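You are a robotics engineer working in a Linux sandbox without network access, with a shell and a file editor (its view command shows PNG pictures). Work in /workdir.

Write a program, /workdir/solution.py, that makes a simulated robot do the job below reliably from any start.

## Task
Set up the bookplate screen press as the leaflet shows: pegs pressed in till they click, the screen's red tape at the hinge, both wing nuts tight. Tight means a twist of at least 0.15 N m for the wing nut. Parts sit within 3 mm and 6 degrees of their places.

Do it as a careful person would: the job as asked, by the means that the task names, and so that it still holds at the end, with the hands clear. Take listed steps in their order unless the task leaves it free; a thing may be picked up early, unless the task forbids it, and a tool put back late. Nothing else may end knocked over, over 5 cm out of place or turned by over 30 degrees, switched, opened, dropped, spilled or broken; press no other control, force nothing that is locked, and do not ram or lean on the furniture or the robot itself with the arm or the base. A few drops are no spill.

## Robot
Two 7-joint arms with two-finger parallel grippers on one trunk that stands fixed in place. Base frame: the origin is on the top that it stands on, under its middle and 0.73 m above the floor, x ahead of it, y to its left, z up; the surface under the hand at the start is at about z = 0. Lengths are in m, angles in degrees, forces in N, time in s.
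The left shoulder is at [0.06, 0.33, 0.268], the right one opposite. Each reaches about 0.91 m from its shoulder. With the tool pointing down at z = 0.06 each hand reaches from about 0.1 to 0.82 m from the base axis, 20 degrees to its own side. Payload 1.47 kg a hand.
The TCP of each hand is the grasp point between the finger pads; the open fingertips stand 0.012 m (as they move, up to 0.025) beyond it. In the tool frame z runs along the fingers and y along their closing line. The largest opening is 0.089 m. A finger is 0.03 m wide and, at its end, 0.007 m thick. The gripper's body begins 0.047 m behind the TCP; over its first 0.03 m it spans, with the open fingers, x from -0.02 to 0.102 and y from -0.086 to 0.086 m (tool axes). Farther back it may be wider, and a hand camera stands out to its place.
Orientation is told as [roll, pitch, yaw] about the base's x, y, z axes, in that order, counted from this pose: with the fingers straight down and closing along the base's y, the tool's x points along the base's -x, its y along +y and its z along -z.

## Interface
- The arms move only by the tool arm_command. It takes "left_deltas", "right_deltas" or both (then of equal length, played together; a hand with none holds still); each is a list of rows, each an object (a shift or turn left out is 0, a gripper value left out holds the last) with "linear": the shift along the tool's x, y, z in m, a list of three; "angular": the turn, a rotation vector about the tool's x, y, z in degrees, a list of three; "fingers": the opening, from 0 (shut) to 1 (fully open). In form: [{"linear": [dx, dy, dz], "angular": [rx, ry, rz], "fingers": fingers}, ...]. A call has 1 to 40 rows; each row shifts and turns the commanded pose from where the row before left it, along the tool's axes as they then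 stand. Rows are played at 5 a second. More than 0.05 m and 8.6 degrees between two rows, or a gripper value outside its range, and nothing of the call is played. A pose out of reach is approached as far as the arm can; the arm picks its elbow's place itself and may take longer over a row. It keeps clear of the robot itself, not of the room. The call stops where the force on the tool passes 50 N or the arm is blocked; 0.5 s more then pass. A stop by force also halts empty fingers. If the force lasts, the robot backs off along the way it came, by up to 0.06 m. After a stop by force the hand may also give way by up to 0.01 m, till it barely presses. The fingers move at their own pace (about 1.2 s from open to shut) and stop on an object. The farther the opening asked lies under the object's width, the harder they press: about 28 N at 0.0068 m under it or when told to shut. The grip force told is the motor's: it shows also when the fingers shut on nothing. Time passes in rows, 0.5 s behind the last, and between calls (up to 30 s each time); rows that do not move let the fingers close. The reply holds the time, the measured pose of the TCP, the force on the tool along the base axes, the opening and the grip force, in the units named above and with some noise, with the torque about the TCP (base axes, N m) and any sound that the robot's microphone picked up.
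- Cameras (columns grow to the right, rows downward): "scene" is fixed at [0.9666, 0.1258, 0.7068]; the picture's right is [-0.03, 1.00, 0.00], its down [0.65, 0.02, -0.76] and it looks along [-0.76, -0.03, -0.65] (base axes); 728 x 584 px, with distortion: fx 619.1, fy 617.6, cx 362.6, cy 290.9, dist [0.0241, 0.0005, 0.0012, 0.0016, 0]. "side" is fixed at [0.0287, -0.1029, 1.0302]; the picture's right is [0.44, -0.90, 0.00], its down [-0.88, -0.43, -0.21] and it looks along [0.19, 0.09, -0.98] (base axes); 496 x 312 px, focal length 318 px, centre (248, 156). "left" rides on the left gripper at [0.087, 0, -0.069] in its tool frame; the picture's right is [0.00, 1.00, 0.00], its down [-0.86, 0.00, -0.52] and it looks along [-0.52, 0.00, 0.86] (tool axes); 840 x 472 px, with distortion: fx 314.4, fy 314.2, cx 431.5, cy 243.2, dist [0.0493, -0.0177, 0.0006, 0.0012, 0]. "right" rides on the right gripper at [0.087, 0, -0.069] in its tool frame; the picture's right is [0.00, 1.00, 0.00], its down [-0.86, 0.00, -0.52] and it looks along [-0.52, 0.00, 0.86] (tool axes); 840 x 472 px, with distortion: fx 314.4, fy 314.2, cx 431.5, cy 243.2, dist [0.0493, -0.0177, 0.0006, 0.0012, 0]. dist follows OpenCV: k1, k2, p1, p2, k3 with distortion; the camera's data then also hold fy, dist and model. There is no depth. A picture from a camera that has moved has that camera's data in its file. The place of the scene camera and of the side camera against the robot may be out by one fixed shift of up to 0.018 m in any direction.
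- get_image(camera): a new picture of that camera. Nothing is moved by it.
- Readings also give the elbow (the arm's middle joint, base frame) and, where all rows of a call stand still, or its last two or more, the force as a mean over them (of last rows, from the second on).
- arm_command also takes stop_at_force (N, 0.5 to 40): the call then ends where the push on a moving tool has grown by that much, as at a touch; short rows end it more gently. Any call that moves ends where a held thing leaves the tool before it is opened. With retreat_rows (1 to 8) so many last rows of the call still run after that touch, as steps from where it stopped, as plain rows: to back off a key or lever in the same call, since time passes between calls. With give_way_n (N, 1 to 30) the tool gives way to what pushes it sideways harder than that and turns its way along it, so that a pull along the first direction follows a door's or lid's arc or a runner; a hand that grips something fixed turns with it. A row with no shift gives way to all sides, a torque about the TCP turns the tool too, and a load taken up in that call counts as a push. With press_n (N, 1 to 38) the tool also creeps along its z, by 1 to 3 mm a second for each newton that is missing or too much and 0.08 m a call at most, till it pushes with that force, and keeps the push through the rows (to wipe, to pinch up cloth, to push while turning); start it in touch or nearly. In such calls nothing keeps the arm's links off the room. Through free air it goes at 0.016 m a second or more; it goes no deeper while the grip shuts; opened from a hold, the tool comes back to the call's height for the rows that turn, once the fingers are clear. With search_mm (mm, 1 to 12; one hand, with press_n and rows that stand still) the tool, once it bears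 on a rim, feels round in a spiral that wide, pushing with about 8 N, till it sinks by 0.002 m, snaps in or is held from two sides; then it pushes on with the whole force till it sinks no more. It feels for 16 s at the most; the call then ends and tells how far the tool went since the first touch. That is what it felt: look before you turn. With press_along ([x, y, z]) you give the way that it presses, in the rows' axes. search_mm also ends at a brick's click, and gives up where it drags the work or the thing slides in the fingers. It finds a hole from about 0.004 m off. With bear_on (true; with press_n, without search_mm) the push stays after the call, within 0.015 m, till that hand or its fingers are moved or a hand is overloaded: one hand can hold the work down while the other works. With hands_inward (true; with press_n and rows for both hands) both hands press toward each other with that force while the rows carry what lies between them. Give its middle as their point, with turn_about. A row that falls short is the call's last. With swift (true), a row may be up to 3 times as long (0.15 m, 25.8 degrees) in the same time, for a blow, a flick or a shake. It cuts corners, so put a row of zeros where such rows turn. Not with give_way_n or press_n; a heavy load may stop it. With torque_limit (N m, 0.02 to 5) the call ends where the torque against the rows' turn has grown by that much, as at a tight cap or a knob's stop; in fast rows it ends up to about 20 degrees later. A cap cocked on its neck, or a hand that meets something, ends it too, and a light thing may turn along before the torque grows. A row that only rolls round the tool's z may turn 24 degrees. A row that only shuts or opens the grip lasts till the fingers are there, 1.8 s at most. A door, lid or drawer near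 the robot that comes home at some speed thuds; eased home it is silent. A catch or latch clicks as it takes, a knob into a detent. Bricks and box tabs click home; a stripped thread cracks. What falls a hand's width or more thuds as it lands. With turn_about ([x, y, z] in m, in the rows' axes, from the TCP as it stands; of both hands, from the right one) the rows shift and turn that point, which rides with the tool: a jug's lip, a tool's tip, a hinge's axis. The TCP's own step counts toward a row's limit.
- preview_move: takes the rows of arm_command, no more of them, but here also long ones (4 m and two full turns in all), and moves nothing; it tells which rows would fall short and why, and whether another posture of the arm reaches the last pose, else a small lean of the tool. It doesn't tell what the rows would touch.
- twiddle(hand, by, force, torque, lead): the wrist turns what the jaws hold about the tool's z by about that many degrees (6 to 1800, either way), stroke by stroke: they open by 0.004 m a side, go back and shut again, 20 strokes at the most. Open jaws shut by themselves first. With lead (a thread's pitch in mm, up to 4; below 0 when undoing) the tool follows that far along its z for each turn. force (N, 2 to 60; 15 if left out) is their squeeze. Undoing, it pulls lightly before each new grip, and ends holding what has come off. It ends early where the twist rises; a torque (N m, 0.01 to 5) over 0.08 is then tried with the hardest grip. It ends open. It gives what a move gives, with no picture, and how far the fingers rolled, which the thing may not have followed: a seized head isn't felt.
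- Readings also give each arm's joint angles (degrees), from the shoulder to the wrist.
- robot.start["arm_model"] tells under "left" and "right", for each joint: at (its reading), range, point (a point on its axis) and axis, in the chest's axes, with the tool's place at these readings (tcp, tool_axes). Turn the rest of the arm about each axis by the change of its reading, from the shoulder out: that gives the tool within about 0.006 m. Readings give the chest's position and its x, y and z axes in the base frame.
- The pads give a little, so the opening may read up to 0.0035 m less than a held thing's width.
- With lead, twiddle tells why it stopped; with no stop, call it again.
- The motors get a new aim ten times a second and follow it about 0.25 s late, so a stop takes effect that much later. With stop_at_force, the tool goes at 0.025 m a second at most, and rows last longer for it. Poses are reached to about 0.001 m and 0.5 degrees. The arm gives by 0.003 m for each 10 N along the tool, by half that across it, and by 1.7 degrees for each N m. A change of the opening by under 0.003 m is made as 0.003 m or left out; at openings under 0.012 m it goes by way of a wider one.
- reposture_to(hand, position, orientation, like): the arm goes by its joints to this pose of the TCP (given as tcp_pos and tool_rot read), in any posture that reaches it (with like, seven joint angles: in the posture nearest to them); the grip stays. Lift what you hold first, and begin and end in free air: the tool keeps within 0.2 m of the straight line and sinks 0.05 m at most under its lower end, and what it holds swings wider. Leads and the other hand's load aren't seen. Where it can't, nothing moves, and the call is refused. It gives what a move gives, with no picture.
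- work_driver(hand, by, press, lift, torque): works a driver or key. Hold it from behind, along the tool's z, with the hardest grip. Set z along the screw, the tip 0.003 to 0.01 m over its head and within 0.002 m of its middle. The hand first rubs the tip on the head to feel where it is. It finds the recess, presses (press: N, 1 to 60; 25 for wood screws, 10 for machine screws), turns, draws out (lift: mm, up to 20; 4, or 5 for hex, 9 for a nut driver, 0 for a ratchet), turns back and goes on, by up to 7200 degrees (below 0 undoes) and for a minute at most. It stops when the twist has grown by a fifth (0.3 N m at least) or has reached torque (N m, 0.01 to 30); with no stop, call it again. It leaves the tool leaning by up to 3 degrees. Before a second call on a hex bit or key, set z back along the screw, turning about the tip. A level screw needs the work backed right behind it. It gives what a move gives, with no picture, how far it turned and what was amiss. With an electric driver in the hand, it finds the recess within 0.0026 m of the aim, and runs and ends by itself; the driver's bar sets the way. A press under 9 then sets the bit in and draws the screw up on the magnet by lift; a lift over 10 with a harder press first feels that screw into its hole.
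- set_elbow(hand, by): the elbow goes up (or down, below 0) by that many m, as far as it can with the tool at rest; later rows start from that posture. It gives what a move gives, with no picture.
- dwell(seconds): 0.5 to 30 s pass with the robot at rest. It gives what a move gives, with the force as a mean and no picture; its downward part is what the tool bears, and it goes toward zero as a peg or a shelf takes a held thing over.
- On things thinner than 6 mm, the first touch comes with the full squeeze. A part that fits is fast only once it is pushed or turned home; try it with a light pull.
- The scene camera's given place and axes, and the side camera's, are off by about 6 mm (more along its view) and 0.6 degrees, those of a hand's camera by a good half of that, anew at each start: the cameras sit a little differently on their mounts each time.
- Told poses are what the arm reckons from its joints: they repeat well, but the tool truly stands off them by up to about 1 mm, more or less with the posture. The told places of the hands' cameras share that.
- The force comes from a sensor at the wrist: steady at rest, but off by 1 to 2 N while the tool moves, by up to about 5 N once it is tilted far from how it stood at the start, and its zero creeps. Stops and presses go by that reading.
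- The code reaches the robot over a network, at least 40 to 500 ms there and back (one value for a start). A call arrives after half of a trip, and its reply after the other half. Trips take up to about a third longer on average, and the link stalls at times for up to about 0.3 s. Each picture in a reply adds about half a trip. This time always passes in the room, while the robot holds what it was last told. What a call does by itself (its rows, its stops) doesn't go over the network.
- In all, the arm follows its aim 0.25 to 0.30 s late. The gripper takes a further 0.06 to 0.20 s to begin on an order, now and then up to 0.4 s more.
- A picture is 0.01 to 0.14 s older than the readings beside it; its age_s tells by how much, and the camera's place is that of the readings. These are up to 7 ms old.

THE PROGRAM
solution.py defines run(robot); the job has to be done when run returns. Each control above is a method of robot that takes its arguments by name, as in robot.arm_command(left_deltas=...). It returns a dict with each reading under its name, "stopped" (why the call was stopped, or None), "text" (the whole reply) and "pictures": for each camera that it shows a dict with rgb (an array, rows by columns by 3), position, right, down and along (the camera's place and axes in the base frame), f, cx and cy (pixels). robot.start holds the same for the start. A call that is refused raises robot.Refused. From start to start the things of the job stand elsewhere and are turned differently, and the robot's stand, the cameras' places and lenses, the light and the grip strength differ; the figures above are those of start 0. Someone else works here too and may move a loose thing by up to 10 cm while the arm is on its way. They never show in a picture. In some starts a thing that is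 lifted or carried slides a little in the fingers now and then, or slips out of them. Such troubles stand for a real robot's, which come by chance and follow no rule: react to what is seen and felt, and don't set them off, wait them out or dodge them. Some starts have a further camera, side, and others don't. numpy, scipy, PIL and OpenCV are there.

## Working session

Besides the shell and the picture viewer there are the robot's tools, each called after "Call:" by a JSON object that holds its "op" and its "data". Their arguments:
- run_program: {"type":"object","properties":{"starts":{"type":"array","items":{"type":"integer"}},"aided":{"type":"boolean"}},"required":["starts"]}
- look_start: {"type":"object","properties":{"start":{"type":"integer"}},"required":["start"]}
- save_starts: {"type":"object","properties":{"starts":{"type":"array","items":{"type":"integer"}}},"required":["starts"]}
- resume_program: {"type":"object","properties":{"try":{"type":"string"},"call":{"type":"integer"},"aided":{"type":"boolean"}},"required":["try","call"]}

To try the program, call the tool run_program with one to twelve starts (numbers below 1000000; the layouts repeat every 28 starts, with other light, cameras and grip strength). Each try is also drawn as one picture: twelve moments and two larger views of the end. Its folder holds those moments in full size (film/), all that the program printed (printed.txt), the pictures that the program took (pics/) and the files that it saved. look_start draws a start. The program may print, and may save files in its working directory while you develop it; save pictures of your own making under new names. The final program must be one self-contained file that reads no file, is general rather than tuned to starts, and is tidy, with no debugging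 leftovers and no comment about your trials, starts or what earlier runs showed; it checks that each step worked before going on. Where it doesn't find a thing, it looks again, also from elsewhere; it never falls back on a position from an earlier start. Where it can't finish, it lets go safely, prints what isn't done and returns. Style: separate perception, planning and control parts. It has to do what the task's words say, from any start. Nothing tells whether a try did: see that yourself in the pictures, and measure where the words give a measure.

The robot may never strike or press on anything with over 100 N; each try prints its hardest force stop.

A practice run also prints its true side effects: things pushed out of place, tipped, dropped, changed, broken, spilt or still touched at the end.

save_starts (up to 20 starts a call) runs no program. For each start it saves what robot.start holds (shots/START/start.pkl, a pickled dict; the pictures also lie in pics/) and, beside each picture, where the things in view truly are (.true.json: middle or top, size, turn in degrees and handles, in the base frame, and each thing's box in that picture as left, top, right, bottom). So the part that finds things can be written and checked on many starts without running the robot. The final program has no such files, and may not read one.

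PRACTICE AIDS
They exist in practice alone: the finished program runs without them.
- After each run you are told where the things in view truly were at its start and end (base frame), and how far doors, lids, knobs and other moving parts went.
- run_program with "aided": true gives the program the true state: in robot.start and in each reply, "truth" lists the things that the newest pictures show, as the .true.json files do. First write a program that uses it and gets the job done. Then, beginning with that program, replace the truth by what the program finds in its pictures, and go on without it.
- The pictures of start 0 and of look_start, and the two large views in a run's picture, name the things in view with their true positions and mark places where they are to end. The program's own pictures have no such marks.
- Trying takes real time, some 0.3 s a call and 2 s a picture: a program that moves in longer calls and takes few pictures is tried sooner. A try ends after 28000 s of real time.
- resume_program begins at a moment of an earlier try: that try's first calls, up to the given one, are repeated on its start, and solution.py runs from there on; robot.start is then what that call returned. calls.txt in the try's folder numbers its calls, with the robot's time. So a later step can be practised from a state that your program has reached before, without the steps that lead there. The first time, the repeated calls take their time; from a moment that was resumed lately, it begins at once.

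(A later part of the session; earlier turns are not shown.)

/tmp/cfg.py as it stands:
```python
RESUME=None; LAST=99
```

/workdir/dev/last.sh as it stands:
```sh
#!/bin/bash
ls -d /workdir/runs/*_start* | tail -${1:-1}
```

```bash
cd /workdir; wc -l src/*.py; cat dev/nt.sh dev/tr.sh dev/mk.sh
```

```text
   211 src/00_head.py
    80 src/10_shapes.py
   170 src/12_parts.py
   225 src/20_perception.py
   161 src/22_fit.py
   289 src/24_bench.py
   205 src/30_planning.py
   281 src/32_choice.py
   296 src/40_control.py
   418 src/50_job.py
     9 src/90_run.py
  2345 total
#!/bin/bash
# notes of a run
d=${D:-$(/workdir/dev/last.sh)}
grep '^#' $d/trace.txt | sed -e 's/  */ /g; s/\[ /[/g; s/ \]/]/g; s/^# //; s/ cpu0\.[0-9]//' | grep -v '^discover missing:$' | cut -c1-${W:-220}
#!/bin/bash
# compact trace
d=${D:-$(/workdir/dev/last.sh)}
sed -e "s/arm_c //; s/ {}//g; s/q\[[^]]*\]//; s/'stops so far': [0-9]*//; s/the commanded pose is now the measured one//; s/, / /g; s/  */ /g" $d/trace.txt | grep -v '^# go True' | cut -c1-${W:-330}
#!/bin/bash
# mk.sh [state file] [last step] [extra tail]
cd /workdir; R=None; [ -n "$1" ] && [ "$1" != - ] && R="'/workdir/$1'"
echo "RESUME=$R; LAST=${2:-99}" > /tmp/cfg.py
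cat $(ls src/*.py | grep -v 90_run) dev/rec.py /tmp/cfg.py dev/spy.py $3 > solution.py; python3 -m py_compile solution.py
```

```bash
cd /workdir; cat src/50_job.py
```

```text
# ======================================================================================
# The job
# ======================================================================================

class Scout:
    """Moves the cameras about to find the press and its parts."""
    SEARCH_LOOKS = 24

    def __init__(self, rig):
        self.rig, self.bench, self.looks = rig, rig.bench, 0

    def survey(self):
        """Finds the board, calibrates both cameras on it and maps the table."""
        rig, bench = self.rig, self.bench
        for hand in sorted(rig.hands.values(), key=lambda hand: hand.sign * hand.pose[1, 3]):
            rig.park(hand)
        views = self._find_board()
        for hand in reversed(rig.hands.values()):
            end = 0.5 + hand.sign * bench.board[1, 3]
            for y in np.linspace(0.1, end, int(np.ceil((end - 0.1) / 0.21)) + 1)[1:]:
                views.append(self._overview(hand, 0.28, y))
            self._calibrate(hand)
        for view in views:
            view.remount(view.camera.mount)
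        bench.leaflet = leaflet_blocks(locate_leaflet(views, bench.board))
        bench.discover(views)
        for _ in range(6):
            if any(bench.missing(kind) for kind in STEPS):
                self._look_further()

    def _overview(self, hand, x, y):
        self.rig.travel(hand, sight_pose((x, hand.sign * y, 0), 0.35, hand.sign * 90, 0))
        return self.rig.look(hand)

    def _find_board(self):
        views = []
        for x, y in ((0.3, 0.1), (0.33, 0.0), (0.27, 0.2)):
            views += [self._overview(hand, x, y) for hand in self.rig.hands.values()]
            for view in views[-2:]:
                if (board := spot_board(view)) is not None:
                    self.bench.set_board(board)
                    return views
        raise Trouble("the press board was not found")

    def _calibrate(self, hand):
        middle = transform(self.bench.board, RINGS.mean(0))
        away = middle - hand.kinematics.base
        bearing = np.degrees(np.arctan2(away[1], away[0]))
        for distance in (0.23, 0.2):
            views = [self.rig.view_of(middle, distance, bearing + hand.sign * yaw, lean, [hand])
                     for yaw, lean in ((310, 10), (240, 35), (180, 0), (120, 35), (50, 0))]
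            board = calibrate(hand.camera, list(filter(None, views)), self.bench.board)
            if board is not None:
                self.bench.board = board
                return
        raise Trouble(f"the {hand.side} camera could not be calibrated on the board's rings")

    def _look_further(self):
        """Takes a close look at the part of the table that has been seen least."""
        def reachable(points):
            return np.min([np.linalg.norm(points - hand.kinematics.base, axis=1)
                           for hand in self.rig.hands.values()], axis=0) < 0.78

        self.looks += 1
        view = self.rig.view_of(self.bench.next_to_see(reachable), 0.24, 137.5 * self.looks, 15)
        if view:
            self.bench.review(view)

    def find(self, kind, looks):
        """Looks round till a thing of a kind is known; tells whether one is."""
        for _ in range(looks):
            if not self.bench.known(kind):
                self._look_further()
        return bool(self.bench.known(kind))


class Handler:
    """Picks things up, passes them on and lays them down."""

    def __init__(self, rig):
        self.rig, self.bench = rig, rig.bench

    def pick_up(self, thing, plan):
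        """Grasps a thing; returns the hand, or None if a close look calls for another plan."""
        rig, hand = self.rig, self.rig.hands[plan.side]
        rig.shunned.append(plan.tool)
        rig.travel(hand, backed(plan.tool, STAND_OFF), plan.joints)
        rig.shunned.pop()
        hand.grip(plan.opening)
        view = rig.look(hand)
        present = self.bench.remeasure(thing, view)
        self.bench.review(view)
        plan = present and rig.planner(hand, thing).pick(thing, plan.grasp, near=plan.tool)
        if not plan or thing not in self.bench.loose:
            return None
        hand.grip(plan.opening)
        rig.shunned.append(plan.tool)
        self._grasp(hand, thing, plan)
        rig.shunned.pop()
        self.bench.loose.remove(thing)
        first, second = way_out(hand.aim)
        hand.move(first, step=5 * MM)
        hand.move(second)
        hand.check_load()
        return hand

    @staticmethod
    def _grasp(hand, thing, plan):
        hand.take(plan.tool, plan.grasp, thing.kind.name)
        off = difference(plan.tool, hand.pose)[0] * (1, 0, 1)
        hand.load = Load(thing.kind, invert(plan.tool @ shift(*off)) @ thing.pose, hand.opening)

    def hand_over(self, giver, seat):
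        """Passes what a hand holds to the other, in a grasp that can seat it; returns that hand."""
        rig, taker, load = self.rig, self.rig.other(giver), giver.load
        plans = plan_handover(rig.planner(giver), rig.planner(taker), load, seat)
        if not plans:
            raise Trouble(f"the hands cannot meet to pass the {load.kind.name}")
        give, take = plans
        on_part = invert(give.tool @ load.pose) @ take.tool
        rig.travel(giver, give.tool, give.joints)
        views = [rig.look(giver)]
        giver.check_load()
        load.pose = fit_load(views[0], load)
        pose = offered = giver.pose @ load.pose
        rig.move(taker, backed(pose @ on_part, 2 * STAND_OFF), take.joints)
        taker.grip(take.opening)
        for distance in (2 * STAND_OFF, STAND_OFF, 15 * MM):
            if len(views) > 1 and taker.advance(backed(pose @ on_part, distance)):
                raise Trouble("the hands touched each other")
            views.append(rig.look(taker))
            pose = fit_offered(views, load.kind, offered)
        self._grasp(taker, Thing(load.kind, pose), replace(take, tool=pose @ on_part))
        giver.load = None
        giver.grip(give.opening)
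        giver.move(backed(giver.aim, 20 * MM), step=5 * MM)
        giver.move(backed(giver.aim, 2 * STAND_OFF - 20 * MM))
        taker.rest()
        taker.check_load()
        return taker

    def lay_down(self, hand, pose):
        """Lays what a hand holds on a free place away from a pose, the same way up as there."""
        rig, load, shape = self.rig, hand.load, hand.load.kind.shape
        middle = transform(pose, shape.middle)
        rest = shift(*-middle[:2], -transform(pose, shape.corners)[:, 2].min()) @ pose
        places = free_places(rig.planners(), self.bench, load.kind, middle)
        plan = rig.planner(hand).set_down(load, rest, *places)
        if not plan:
            raise Trouble(f"there is no place to lay the {load.kind.name} down")
        rig.travel(hand, way_out(plan.tool)[-1], plan.joints)
        hand.move(raised(plan.tool, LIFT))
        hand.rest()
        hand.check_load()
        hand.lower(plan.tool, 2.0)
        thing = Thing(load.kind, hand.pose @ load.pose)
        self.bench.loose.append(thing)
        hand.let_go(plan.opening)
        view = rig.look(hand)
        self.bench.remeasure(thing, view)
        self.bench.review(view)

    def set_aside(self, thing):
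        """Moves a thing to where it is easy to get at; tells whether it can be picked up at all."""
        plan = plan_shift(self.rig.planners(thing), thing)
        if plan and (hand := self.pick_up(thing, plan)):
            self.lay_down(hand, thing.pose)
        return bool(plan)

    def clear(self, hand):
        """Backs a hand off after some trouble, and lays down what it still holds."""
        if hand.load:
            hand.rest()
            if hand.has_lost_load:
                hand.load = None
                self.bench.doubt(hand.pose[:3, 3])
        if hand.load:
            if hand.pose[2, 3] < 0.16:
                hand.advance(raised(hand.aim, 35 * MM))
            self.lay_down(hand, hand.pose @ hand.load.pose)
        elif hand.pose[2, 3] < 0.2:
            hand.advance(backed(hand.aim, STAND_OFF))


class Setter:
    """Sets parts into their seats on the press and makes them fast."""
    PEG_PUSH = 40.0
    TORQUE = 0.35

    def __init__(self, rig):
        self.rig, self.bench = rig, rig.bench

    def place(self, hand, seat):
        """Brings what a hand holds into a seat and lets go; a peg is pressed home on the way."""
        kind = hand.load.kind
        plan = self._insert(hand, seat)
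        if kind in PEGS and not hand.clicked:
            hand.lower(plan.tool, self.PEG_PUSH)
        part = Thing(kind, invert(self.bench.board) @ plan.tool @ hand.load.pose, seat=seat,
                     fast=hand.clicked if kind in PEGS else kind is not NUT)
        self.bench.fitted.append(part)
        hand.let_go(plan.opening)
        self._confirm(part, hand)

    def _insert(self, hand, seat):
        """Feels for the seat with what a hand holds; returns the plan with the tool's last goal."""
        load, kind = hand.load, hand.load.kind
        plan, board = self._hover(hand, seat)
        height = kind.rims[0]
        for radius in (1.1 * MM, 1.7 * MM, 2.4 * MM):
            for offset in probe_offsets(radius):
                goal = nearest(seating_tools(load, board @ seat), hand.aim)
                aim = shift(*turn("z", heading(goal, 1) - 90)[:2, :2] @ offset) @ goal
                hand.move(raised(aim, height + 2.5 * MM))
                hand.settle()
                hand.rest()
                hand.check_load()
                height = hand.lower(aim, 5.0)
                if kind.play + 1.5 * MM < height < kind.rims[0] - 1.5 * MM and not hand.clicked:
                    height = hand.lower(aim, 12.0)
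                if height < kind.play + 2.8 * MM or hand.clicked:
                    return replace(plan, tool=aim)
                hand.move(raised(aim, height + 2.5 * MM))
                if not offset.any():
                    excess = height - kind.rims[0]
                    if excess > 1.5 * MM:
                        load.pose = invert(goal) @ raised(goal @ load.pose, -excess)
                        height -= excess
                    board = self._measure(hand, height_known=excess > 1.5 * MM)
        raise Trouble(f"the {kind.name} did not go into its place")

    def _hover(self, hand, seat):
        """Holds a part over its seat; returns the plan and the board's pose as seen from there."""
        load = hand.load
        for _ in range(3):
            plan = self.rig.planner(hand).put(load, self.bench.board @ seat)
            if not plan:
                raise Trouble(f"the {load.kind.name} cannot be seated as it is held")
            self.rig.travel(hand, raised(plan.tool, load.kind.rims[0] + HOVER), plan.joints)
            board = self._measure(hand)
            goal = nearest(seating_tools(load, board @ seat), plan.tool)
            if np.all(np.less(gap(goal, plan.tool), (5 * MM, 5))):
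                return plan, board
        raise Trouble(f"the {load.kind.name} does not keep still in the fingers")

    def _measure(self, hand, height_known=False):
        """Measures the held part and the board in one picture; returns the board's pose."""
        view = self.rig.look(hand)
        hand.check_load()
        hand.load.pose = fit_load(view, hand.load, height_known)
        board = self.bench.measure_board([view], hand.load_blocks())
        return self.bench.board if board is None else board

    def _confirm(self, part, hand):
        """Checks in a picture that a part is in its seat; if need be, from several sides."""
        view = self.rig.look(hand)
        for yaw in (0, 120, 240, None):
            if view and self.bench.inspect(part, view):
                return
            if yaw is not None:
                middle = transform(self.bench.board, part.middle)
                view = self.rig.view_of(middle, 0.17 + part.kind.shape.radius, yaw, 25)
        self.bench.fitted.remove(part)
        self.bench.doubt(middle)
        raise Trouble(f"the {part.kind.name} is not in its place")

    def _come_over(self, part, plan):
        """Brings a hand near a part in its seat and measures both it and the board from there."""
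        hand = self.rig.hands[plan.side]
        self.rig.travel(hand, backed(plan.tool, STAND_OFF), plan.joints)
        hand.grip(plan.opening)
        if not self.bench.inspect(part, self.rig.look(hand)):
            self._confirm(part, hand)
            self.rig.shunned.append(plan.tool)
            raise Trouble(f"the {part.kind.name} did not show clearly")
        return hand

    def press_home(self, peg):
        """Takes a new hold of a peg that stands in its hole and presses it till it clicks."""
        rig = self.rig
        proud = Thing(peg.kind, raised(self.bench.board @ peg.seat, peg.kind.play))
        plan = cheapest_of(planner.pick(proud, grasp) for planner in rig.planners(peg)
                           for grasp in peg.kind.puts)
        if not plan:
            raise Trouble("no hand can get at the peg")
        hand = self._come_over(peg, plan)
        tool = raised(self.bench.board @ peg.seat, peg.kind.play) @ invert(proud.pose) @ plan.tool
        hand.take(tool, plan.grasp, peg.kind.name)
        hand.relax()
        hand.lower(raised(tool, -peg.kind.play), self.PEG_PUSH)
        peg.fast = hand.clicked
        hand.let_go(plan.opening)
        if not peg.fast:
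            raise Trouble("the peg did not click")

    def tighten(self, nut):
        """Runs a wing nut down its stud by half turns till it takes the torque."""
        rig, bench = self.rig, self.bench
        plan = rig.handiest([planner.screw(bench.board @ nut.seat) for planner in rig.planners(nut)])
        if not plan:
            raise Trouble("no hand can turn the wing nut")

        def hold():
            """The tool pose that holds the nut, and its angle to the middle of the stroke."""
            pose = bench.board @ nut.pose
            angle = (heading(plan.tool) - heading(pose) + 90) % 180 - 90
            axis = transform(bench.board, nut.seat[:3, 3])
            return (shift(*axis[:2] - plan.tool[:2, 3], nut.height) @ plan.tool @ turn("z", angle),
                    angle)

        hand = self._come_over(nut, replace(plan, tool=hold()[0]))
        tool, angle = hold()
        hand.move(raised(tool, STAND_OFF))
        hand.take(tool, NUT_GRIP, NUT.name)
        try:
            for stroke in range(20):
                hand.relax(3.0 if stroke < 2 else 1.0)
                if hand.roll(90 - angle, THREAD_LEAD, 0.8 * self.TORQUE):
                    break
                hand.regrip(-180, WING_ROOM)
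                angle = -90
            twist = hand.wrench(self.TORQUE)
        finally:
            hand.let_go(WING_ROOM)
        self._confirm(nut, hand)
        nut.fast = twist >= self.TORQUE and nut.height < 3 * MM
        if not nut.fast:
            raise Trouble(f"the wing nut took {twist:.2f} N m at {nut.height / MM:.1f} mm up")


class Job:
    """Sets the parts on the press one after the other."""
    ATTEMPTS = 8

    def __init__(self, robot):
        self.rig = Rig(robot)
        self.bench, self.scout = self.rig.bench, Scout(self.rig)
        self.handler, self.setter = Handler(self.rig), Setter(self.rig)
        self.troubles = Trouble, robot.Refused

    def steps(self):
        """Each step's name with the action that does it."""
        yield "finding the press and its parts", self.scout.survey
        for kind in STEPS:
            for number, seat in enumerate(kind.seats, 1):
                name = f"{kind.name} {number}" if len(kind.seats) > 1 else kind.name
                yield name, partial(self.install, kind, seat)

    def attempt(self, name, action):
        """Tries a step till it works; tells whether it did."""
        for _ in range(self.ATTEMPTS):
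            try:
                action()
                return True
            except self.troubles as trouble:
                print(f"{name}: {trouble}")
                self.recover()
        return False

    def install(self, kind, seat):
        if not self.bench.part_in(seat):
            self.setter.place(self.fetch(kind, self.bench.board @ seat), seat)
        part = self.bench.part_in(seat)
        if not part.fast:
            (self.setter.tighten if kind is NUT else self.setter.press_home)(part)

    def fetch(self, kind, seat):
        """Gets a thing of a kind into a grasp that can seat it; returns the hand."""
        for _ in range(8):
            self.search(kind)
            plans = [(plan_fetch(self.rig.planners(thing), thing, seat), thing)
                     for thing in self.bench.known(kind)]
            plans = [(plan, thing) for plan, thing in plans if plan]
            if not plans:
                self.make_way(kind)
                continue
            plan, thing = min(plans, key=lambda entry: entry[0].cost)
            if hand := self.handler.pick_up(thing, plan):
                return self.handler.hand_over(hand, seat) if plan.grasp in kind.takes else hand
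        raise Trouble(f"no {kind.name} could be picked up")

    def search(self, kind):
        """Makes sure that a thing of a kind is known; it may lie under a fallen squeegee."""
        if not self.scout.find(kind, 6):
            for thing in self.bench.known(SQUEEGEE):
                if slant(thing.pose) > 45:
                    self.bench.doubt(thing.middle)
                    self.handler.set_aside(thing)
            if not self.scout.find(kind, 16):
                raise Trouble(f"no {kind.name} was found")

    def make_way(self, kind):
        """Moves a thing that cannot be fetched from where it lies, or else one of its neighbours."""
        wanted = self.bench.known(kind)
        neighbours = {thing: min(block.distance(other.middle) for block in thing.blocks
                                 for other in wanted)
                      for thing in self.bench.loose if thing.kind.seats}
        for thing in sorted(neighbours, key=neighbours.get):
            if neighbours[thing] < 0.1 and self.handler.set_aside(thing):
                return
        raise Trouble(f"the {kind.name} lies where no hand can get at it")

    def recover(self):
        """Brings both hands clear and empty, so that a step can begin anew."""
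        for hand in sorted(self.rig.hands.values(), key=lambda hand: bool(hand.load)):
            for _ in range(3):
                try:
                    self.handler.clear(hand)
                    break
                except self.troubles as trouble:
                    print(f"clearing the {hand.side} hand: {trouble}")

    def finish(self):
        """Parks both hands."""
        for hand in self.rig.hands.values():
            self.attempt(f"parking the {hand.side} hand", partial(self.rig.park, hand))
```

```bash
cd /workdir; cat src/00_head.py src/10_shapes.py src/12_parts.py
```

```text
"""Sets up the bookplate screen press in the order of its leaflet.

The file has five parts: geometry and dimensions, perception, planning, control and the job.
Lengths are in metres, angles in degrees, forces in newtons; a pose is a 4 x 4 matrix.
"""
import itertools
from dataclasses import dataclass, field, replace
from functools import cached_property, lru_cache, partial

import cv2
import numpy as np
from scipy.optimize import least_squares
from scipy.spatial import ConvexHull
from scipy.spatial.transform import Rotation


class Trouble(Exception):
    """A step did not work out."""


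# ======================================================================================
# Geometry
# ======================================================================================

MM = 0.001


def rigid(rotation=np.eye(3), position=(0, 0, 0)):
    pose = np.eye(4)
    pose[:3, :3], pose[:3, 3] = rotation, position
    return pose


def shift(x=0.0, y=0.0, z=0.0):
    return rigid(position=(x, y, z))


def turn(axis, degrees):
    i, j = {"x": (1, 2), "y": (2, 0), "z": (0, 1)}[axis]
    cos, sin = np.cos(np.radians(degrees)), np.sin(np.radians(degrees))
    pose = np.eye(4)
    pose[i, i], pose[i, j], pose[j, i], pose[j, j] = cos, -sin, sin, cos
    return pose


def nudge(step):
    """The pose of a shift (step[:3]) and a rotation vector in radians (step[3:])."""
    return rigid(cv2.Rodrigues(np.array(step[3:], float))[0], step[:3])


def invert(pose):
    return rigid(pose[:3, :3].T, -pose[:3, :3].T @ pose[:3, 3])


def transform(pose, points):
    return np.asarray(points, float) @ pose[:3, :3].T + pose[:3, 3]


def difference(a, b):
    """The shift and the rotation vector (degrees) that take pose a to pose b, in a's axes."""
    step = invert(a) @ b
    return step[:3, 3], Rotation.from_matrix(step[:3, :3]).as_rotvec(degrees=True)


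def gap(a, b):
    """Distance and angle between two poses."""
    return tuple(float(np.linalg.norm(part)) for part in difference(a, b))


def blend(a, b, share):
    linear, angular = difference(a, b)
    return a @ nudge(share * np.r_[linear, np.radians(angular)])


def heading(pose, axis=0):
    """Compass direction of one of a pose's axes."""
    return float(np.degrees(np.arctan2(pose[1, axis], pose[0, axis])))


def slant(pose):
    """Angle between a pose's z axis and the vertical, up or down."""
    return float(np.degrees(np.arccos(min(1.0, abs(pose[2, 2])))))


def box(x, y, z):
    """Corners of a box from its three ranges in millimetres."""
    return np.array(list(itertools.product(x, y, z)), float) * MM


def drum(radius, z, centre=(0, 0), sides=24):
    """Corners of an upright cylinder; all in millimetres."""
    angles = np.linspace(0, 2 * np.pi, sides, endpoint=False)
    ring = np.c_[np.cos(angles), np.sin(angles)] * radius + centre
    return np.array([(x, y, height) for height in z for x, y in ring]) * MM


def turned(*profile):
    """Corners of a convex body of revolution from pairs of radius and height in millimetres."""
    return np.vstack([drum(radius, [height]) for radius, height in profile])


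def spot(radius, z, centre=(0, 0)):
    """Corners of an almost flat disc that stands for the mouth of a hole; in millimetres."""
    return np.vstack([drum(radius, [z], centre), np.array([*centre, z + 0.05]) * MM])


DOWN = turn("y", 180)


@dataclass(eq=False)
class Block:
    """An obstacle: a box with rounded edges, given by its middle's pose and its half sizes."""
    pose: np.ndarray
    half: np.ndarray
    radius: float = 0.0

    @classmethod
    def around(cls, pose, corners, radius=0.0):
        low, high = corners.min(0), corners.max(0)
        return cls(pose @ shift(*(low + high) / 2), (high - low) / 2, radius)

    def _local(self, points):
        return (points - self.pose[:3, 3]) @ self.pose[:3, :3]

    @property
    def corners(self):
        if not self.radius:
            return transform(self.pose, box(*[(-1, 1)] * 3) / MM * self.half)
        signs = np.array([row for row in itertools.product((-1, 0, 1), repeat=3) if any(row)])
        bulge = signs / np.linalg.norm(signs, axis=1, keepdims=True) * self.radius
        return transform(self.pose, signs * self.half + bulge)

    def distance(self, points):
        excess = np.abs(self._local(points)) - self.half
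        outside = np.linalg.norm(np.maximum(excess, 0), axis=-1)
        return outside + np.minimum(excess.max(-1), 0) - self.radius

    def hides(self, points, eye):
        """Which points this block hides from an eye."""
        points, half = self._local(points), self.half + 0.8 * self.radius
        rays = self._local(eye) - points + 1e-12
        near, far = (-half - points) / rays, (half - points) / rays
        return (np.maximum(np.minimum(near, far).max(1), 0.01)
                < np.minimum(np.maximum(near, far).min(1), 1))


class Shape:
    """A body made of painted convex solids, with sample points on its edges and faces."""

    def __init__(self, spacing, *solids):
        self.solids = [corners for _, corners in solids]
        self.corners = np.vstack(self.solids)
        self.middle = (self.corners.min(0) + self.corners.max(0)) / 2
        self.radius = np.linalg.norm(self.corners - self.middle, axis=1).max()
        hulls = [ConvexHull(corners) for corners in self.solids]
        planes = [np.unique(hull.equations.round(6), axis=0) for hull in hulls]
        self.planes = np.vstack(planes)
        self.groups = np.cumsum([0] + [len(group) for group in planes[:-1]])
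        edges = np.array([row for hull in hulls for row in self._edges(hull, spacing * MM)])
        self.points, self.tangents, self.sides = edges[:, 0], edges[:, 1], edges[:, 2:]
        on_level_face = np.abs(self.sides[..., 2]).max(1) > 0.99
        self.creased = (edges[:, 2] * edges[:, 3]).sum(1) < np.where(on_level_face, 0.8, 0.5)
        self.dabs = {}
        for (paint, _), hull in zip(solids, hulls):
            if paint:
                self.dabs[paint] = np.vstack([self.dabs.get(paint, np.zeros((0, 3))),
                                              self._dabs(hull, 2 * spacing * MM)])

    @staticmethod
    def _edges(hull, spacing):
        for face, neighbours in enumerate(hull.neighbors):
            for opposite, other in enumerate(neighbours):
                sides = hull.equations[[face, other], :3]
                if other > face and sides[0] @ sides[1] < 0.995:
                    a, b = hull.points[np.delete(hull.simplices[face], opposite)]
                    length = np.linalg.norm(b - a)
                    count = max(1, round(length / spacing))
                    for share in (np.arange(count) + 0.5) / count:
                        yield a + share * (b - a), (b - a) / length, *sides

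    @staticmethod
    def _dabs(hull, spacing):
        triangles = hull.points[hull.simplices]
        spans = triangles[:, 1:] - triangles[:, :1]
        areas = np.linalg.norm(np.cross(spans[:, 0], spans[:, 1]), axis=1)
        random, count = np.random.default_rng(0), int(hull.area / spacing ** 2) + 1
        faces = random.choice(len(areas), count, p=areas / areas.sum())
        points = np.einsum("ni,nij->nj", random.dirichlet((1, 1, 1), count), triangles[faces])
        return points + 0.1 * MM * hull.equations[faces, :3]

    def blocks(self, pose):
        return [Block.around(pose, corners) for corners in self.solids
                if np.ptp(corners[:, 2]) > 0.4 * MM]

    def hides(self, points, eye):
        """Which points this body hides from an eye; both are given in its own frame."""
        here = points @ self.planes[:, :3].T + self.planes[:, 3]
        there = self.planes[:, :3] @ eye + self.planes[:, 3]
        crossing = here / np.where(here == there, 1e-9, here - there)
        enters = np.where(here > 0, np.where(there > 0, 2, crossing), 0)
        leaves = np.where((here <= 0) & (there > 0), crossing, 1)
        return (np.maximum.reduceat(enters, self.groups, axis=1)
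                < np.minimum.reduceat(leaves, self.groups, axis=1)).any(1)

    def outline(self, eye):
        """The indices of the edge points that show from an eye."""
        facing = np.einsum("nij,nj->ni", self.sides, eye - self.points) > 0
        drawn = np.flatnonzero(np.where(facing.all(1), self.creased, facing.any(1)))
        lifted = (self.points[drawn] + 0.1 * MM * self.sides[drawn].sum(1)
                  + 0.002 * (eye - self.points[drawn]))
        return drawn[~self.hides(lifted, eye)]


# ======================================================================================
# Dimensions
# ======================================================================================

# ---- The robot

MAX_OPENING = 89 * MM
PAD_HALF_WIDTH = 15.5 * MM
CAMERA_SEAT = np.array([87, 0, -69]) * MM
HAND_BOXES = [box((-24, 24), (-53, 53), (-65, -42)),
              box((-37, 37), (-55, 55), (-150, -65)),
              box((72, 103), (-18, 18), (-112, -61)),
              box((37, 72), (-18, 18), (-130, -85))]
MAST = [Block.around(np.eye(4), box((-2, 2), (-2, 2), (-50, 0)), 47 * MM),
        Block.around(np.eye(4), box((-100, 70), (-25, 25), (88, 108))),
        Block.around(np.eye(4), box((-32, 32), (-32, 32), (30, 90))),
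        Block.around(shift(z=0.1) @ turn("y", -12), box((-18, 18), (-16, 16), (0, 900)))]
TABLE = Block.around(np.eye(4), box((-500, 1000), (-1000, 1000), (-100, 0)))


def finger_reach(opening):
    """How far the fingertips stand beyond the TCP; they swing on 55 mm links."""
    return 25.4 * MM - 55 * MM + np.sqrt((55 * MM) ** 2 - (opening / 2 - 9 * MM) ** 2)


def finger_boxes(opening):
    """Pad, backing and knuckle of both fingers in the tool frame."""
    side, tip = opening / 2 / MM, finger_reach(opening) / MM
    return [box(x, sign * (side + np.array(y)), tip + np.array(z))
            for x, y, z in (((-15.5, 15.5), (0, 7), (-42, 0)),
                            ((-9, 9), (7, 13), (-50, -8)),
                            ((-15, 15), (0, 19), (-70, -42)),
                            ((-12, 12), (19, 50 - side / 5), (-88, -56)))
            for sign in (1, -1)]


# ---- The press board. Its frame lies on the table under the middle of the hinge; x points from
# the pegs to the hinge.

BOARD_TOP = 20 * MM
YELLOW_HOLES = np.array([(-85, 25, 20), (-85, -25, 20), (-122, 54, 20)]) * MM
BLACK_HOLES = np.array([(-187, 68, 20), (-187, -68, 20)]) * MM
RINGS = np.vstack([YELLOW_HOLES, BLACK_HOLES])
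RING_RADIUS = 8.15 * MM
STUDS = np.array([(-32, 55, 0), (-32, -55, 0)]) * MM
SLOT = np.array([-132, -110, 20]) * MM
TABLE_TOP = box((-530, 270), (-610, 610), [0])


def board_shape():
    solids = [box((-212.2, 10.3), (-125.1, 105.2), (0, 19.9)),
              box((-65, -3), (-89, 89), (31, 34)),
              box((-46, -42.7), (-89, 89), (34, 43)),
              box((-183.8, -80.2), (-121, -99), (20, 32.1)),
              np.vstack([box((-178, -86), (-113.6, -106.4), [32.1]), SLOT + (0, 0, 12.2 * MM)])]
    for side in (1, -1):
        solids += [box((-65, -46), (side * 86, side * 89), (34, 43)),
                   box((-21.5, -6.5), (side * 39, side * 42), (34, 41)),
                   box((-21.5, -6.5), (side * 68, side * 71), (34, 41)),
                   box((-7, 7), (side * 90.2, side * 101), (20, 39.5)),
                   drum(2.8, (34, 84), (-32, side * 55), 12),
                   drum(2.8, (20, 26), (-122, side * 36), 12)]
    solids += [spot(radius, 20, ring[:2]) for ring in RINGS / MM for radius in (3, 7.1, 9.3)]
    return Shape(3, *[(None, corners) for corners in solids])


BOARD = board_shape()

# ---- The leaflet. Its frame lies under the middle of its lower edge; x points away from the press.

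LEAFLET_LEAN = turn("y", 30)
LEAFLET_HALF_WIDTH = 210 * MM


def leaflet_blocks(pose, half_width=LEAFLET_HALF_WIDTH):
    across = (-half_width / MM, half_width / MM)
    return [Block.around(pose @ LEAFLET_LEAN, box((0, 90), across, (0, 307))),
            Block.around(pose, box((0, 195), across, (0, 8)))]


# ---- The loose things

@dataclass(eq=False)
class Grasp:
    """A way to hold a part: the frame between the fingertips in the part's frame.

    The slack is what a part that lies askew between the fingers adds to its width.
    """
    tips: np.ndarray
    width: float
    cost: float = 0.0
    slack: float = 0.0

    @property
    def tool(self):
        return self.tips @ shift(z=-finger_reach(self.width))


def grasps(base, width, leans=(0,), yaws=(0,), cost=0.0, slack=0.0):
    """The grasps at one place; base lies between the fingertips with its z toward the hand.

    A leaning pad keeps its lower corner level with the base and close to it.
    """
    found = []
    for yaw, lean in itertools.product(yaws, leans):
        corner = min(PAD_HALF_WIDTH, 2.5 * MM / np.tan(np.radians(abs(lean) + 1e-6)))
        tips = (base @ turn("z", yaw) @ shift(x=np.sign(lean) * corner) @ turn("y", lean)
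                @ shift(x=-np.sign(lean) * PAD_HALF_WIDTH) @ DOWN)
        found.append(Grasp(tips, width * MM, cost + abs(lean) / 50, slack * MM))
    return found


@dataclass(eq=False)
class Kind:
    """A kind of loose thing.

    paint:    the colour by which it is looked for
    rests:    its poses at rest over the table's origin
    period:   the least turn about its z that leaves it looking the same
    spreads:  how far it may lie off a guess at such a pose, along (mm) and about (degrees) each axis
    clarity:  the least match of its outline that is believed
    seats:    its places on the press, in the board's frame
    rims:     heights above a seat at which it catches if it is off to one side, the top one first
    play:     the height above a seat at which a light push leaves it
    puts:     grasps with which it can be set into a seat
    takes:    further grasps, which call for the other hand to take it over
    """
    name: str
    shape: Shape
    paint: str
    rests: list
    period: float = 360
    spreads: tuple = (5, 5, 0.5, 0.5, 0.5, 8)
    clarity: float = 0.5
    seats: list = ()
    rims: tuple = ()
    play: float = 0.0
    puts: list = ()
    takes: list = ()

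    @property
    def twins(self):
        """The turns that leave it looking the same."""
        return [turn("z", yaw) for yaw in np.arange(0, 360, self.period)]


def at(x=0.0, y=0.0, z=0.0):
    return shift(x * MM, y * MM, z * MM)


ROUND = 15
LEANS = (0, -15, 15, -30, 30)
BOTH_WAYS = (0, 180)
ON_ITS_SIDE = turn("x", 90)
UPSIDE_DOWN = turn("x", 180)
FROM_THE_SIDE = invert(ON_ITS_SIDE)


def bevelled(radius, height):
    return turned((radius - 0.7, 0), (radius, 0.7), (radius, height - 0.7), (radius - 0.7, height))


def peg(paint, radius, height, holes):
    """A peg's frame lies on its axis under its head."""
    shape = Shape(1.5, (paint, bevelled(radius, height)),
                  ("steel", drum(2.5, (-9.6, 0), sides=12)))
    shank = FROM_THE_SIDE @ turn("z", 90) @ at(x=17, z=-5)
    return Kind(f"{paint} peg", shape, paint, period=ROUND,
                rests=[at(z=14), at(z=radius) @ ON_ITS_SIDE, at(z=height) @ UPSIDE_DOWN],
                seats=[shift(*hole) for hole in holes], rims=(10 * MM,), play=4 * MM,
                puts=grasps(at(z=5), 2 * radius, LEANS),
                takes=grasps(shank, 6, yaws=BOTH_WAYS) + grasps(at(z=-2) @ UPSIDE_DOWN, 6))


def wing(side):
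    contour = [(5, 0.6), (9.4, 1.8), (18, 10.4), (18.1, 18.5), (12, 19.4), (5, 11.6)]
    return np.array([(side * x, y, z) for x, z in contour for y in (-1.5, 1.5)]) * MM


YELLOW_PEG = peg("yellow", 7, 13, YELLOW_HOLES)
BLACK_PEG = peg("black", 8, 14, BLACK_HOLES)
PEGS = YELLOW_PEG, BLACK_PEG
PLATEN = Kind(
    "platen", Shape(3, ("teal", box((-29, 29), (-46, 46), (0.3, 11.7))),
                    (None, spot(3.35, 11.7, (0, 36))), (None, spot(3.35, 11.7, (0, -36)))),
    "teal", [at()], period=180, seats=[at(-122, 0, 20)], rims=(13 * MM, 6 * MM),
    puts=grasps(at(z=3), 58, LEANS, [90]))
SCREEN = Kind(
    "screen", Shape(5, ("pine", box((55, 75), (-85, 85), (0.3, 19.7))),
                    ("pine", box((-75, -55), (-85, 85), (0.3, 19.7))),
                    ("pine", box((-55, 55), (65, 85), (0.3, 19.7))),
                    ("pine", box((-55, 55), (-85, -65), (0.3, 19.7))),
                    ("blue", box((-55, 55), (-65, 65), (0, 0.5))),
                    ("red", box((55, 72.8), (-22, 22), (19.7, 20)))),
    "blue", [at()], seats=[at(-122.6, 0, 34)], rims=(9 * MM,),
    puts=[grasp for bar in (at(0, 75, 4), at(0, -75, 4), at(-65, 0, 4) @ turn("z", 90))
          for grasp in grasps(bar, 20, LEANS, BOTH_WAYS)])
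JAW = Kind(
    "jaw", Shape(2, ("red", box((-31.8, 21.8), (-11.9, 11.9), (0.2, 7.8))),
                 ("red", box((14.2, 21.8), (-11.9, 11.9), (-19.8, 0.2))), (None, spot(3.5, 7.8))),
    "red", [at(z=12.8) @ turn("y", -23), at(z=26), at(z=12) @ ON_ITS_SIDE,
            at(z=12) @ FROM_THE_SIDE, at(z=8) @ UPSIDE_DOWN],
    spreads=(5, 5, 2, 4, 4, 8), seats=[shift(*stud) @ at(z=54) for stud in STUDS],
    rims=(30 * MM, 7 * MM), puts=grasps(at(z=2), 24, LEANS, BOTH_WAYS))
SPACER = Kind(
    "spacer", Shape(1.5, ("white", drum(8.1, (0.75, 8.25))), (None, spot(3.25, 8.25))),
    "white", [at(), at(z=8) @ ON_ITS_SIDE], period=ROUND, clarity=0.62,
    seats=[shift(*stud) @ at(z=62) for stud in STUDS], rims=(22 * MM,),
    puts=grasps(at(z=2), 16, LEANS))
NUT = Kind(
    "wing nut", Shape(1.5, ("steel", drum(6.8, (0.2, 10.8))), ("steel", wing(1)),
                      ("steel", wing(-1)), (None, spot(3.2, 10.8))),
    "steel", [at(), at(z=7) @ ON_ITS_SIDE, at(z=19.5) @ UPSIDE_DOWN], period=180,
    clarity=0.4,
    seats=[shift(*stud) @ at(z=71) for stud in STUDS], rims=(13 * MM,), play=6.7 * MM,
    puts=grasps(at(z=2), 14, LEANS),
    takes=grasps(FROM_THE_SIDE @ turn("z", 90) @ at(x=-8, z=-5), 36, yaws=BOTH_WAYS))
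NUT_GRIP, = grasps(at(z=3), 14)
WING_ROOM = 46 * MM
THREAD_LEAD = 1.2 * MM
SQUEEGEE = Kind(
    "squeegee", Shape(3, ("beech", np.vstack([box((-44.8, 44.8), (-8, 8), (22, 49.5)),
                                              box((-42, 42), (-5.2, 5.2), [52])])),
                      ("orange", box((-44.8, 44.8), (-2.9, 2.9), (0, 22)))),
    "orange", [at(), at(z=8) @ ON_ITS_SIDE], period=180, spreads=(5, 5, 1.5, 3, 3, 8), clarity=0.45,
    seats=[shift(*SLOT)], rims=(12 * MM,),
    puts=[grasp for x in (0, -12, 12, -25, 25)
          for grasp in grasps(at(x, 0, 36), 16, LEANS, cost=abs(x) / 60)],
    takes=[grasp for x in (-32, 32)
           for grasp in grasps(FROM_THE_SIDE @ at(x, -26, -5.5), 52, yaws=BOTH_WAYS)])
RACK = Kind("peg rack", Shape(5, ("pine", box((-90, 48), (-57, 29), (0, 14))),
                              ("pine", box((52, 90), (-54, 58), (0, 5))),
                              ("pine", box((61, 83), (-50, 54), (5, 21)))),
            "pine", [at()], clarity=0.55)
JAW_REST = Kind("jaw rest", Shape(5, ("pine", box((-62, 62), (-30, 30), (0, 6))),
                                  ("pine", box((-62, 62), (-30, -10), (6, 26)))),
                "pine", [at()], clarity=0.6)


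@dataclass(eq=False)
class Load:
    """A thing in a hand: its pose in the tool frame and the opening at which it is held."""
    kind: Kind
    pose: np.ndarray
    width: float


STEPS = [YELLOW_PEG, BLACK_PEG, PLATEN, SCREEN, JAW, SPACER, NUT, SQUEEGEE]
```

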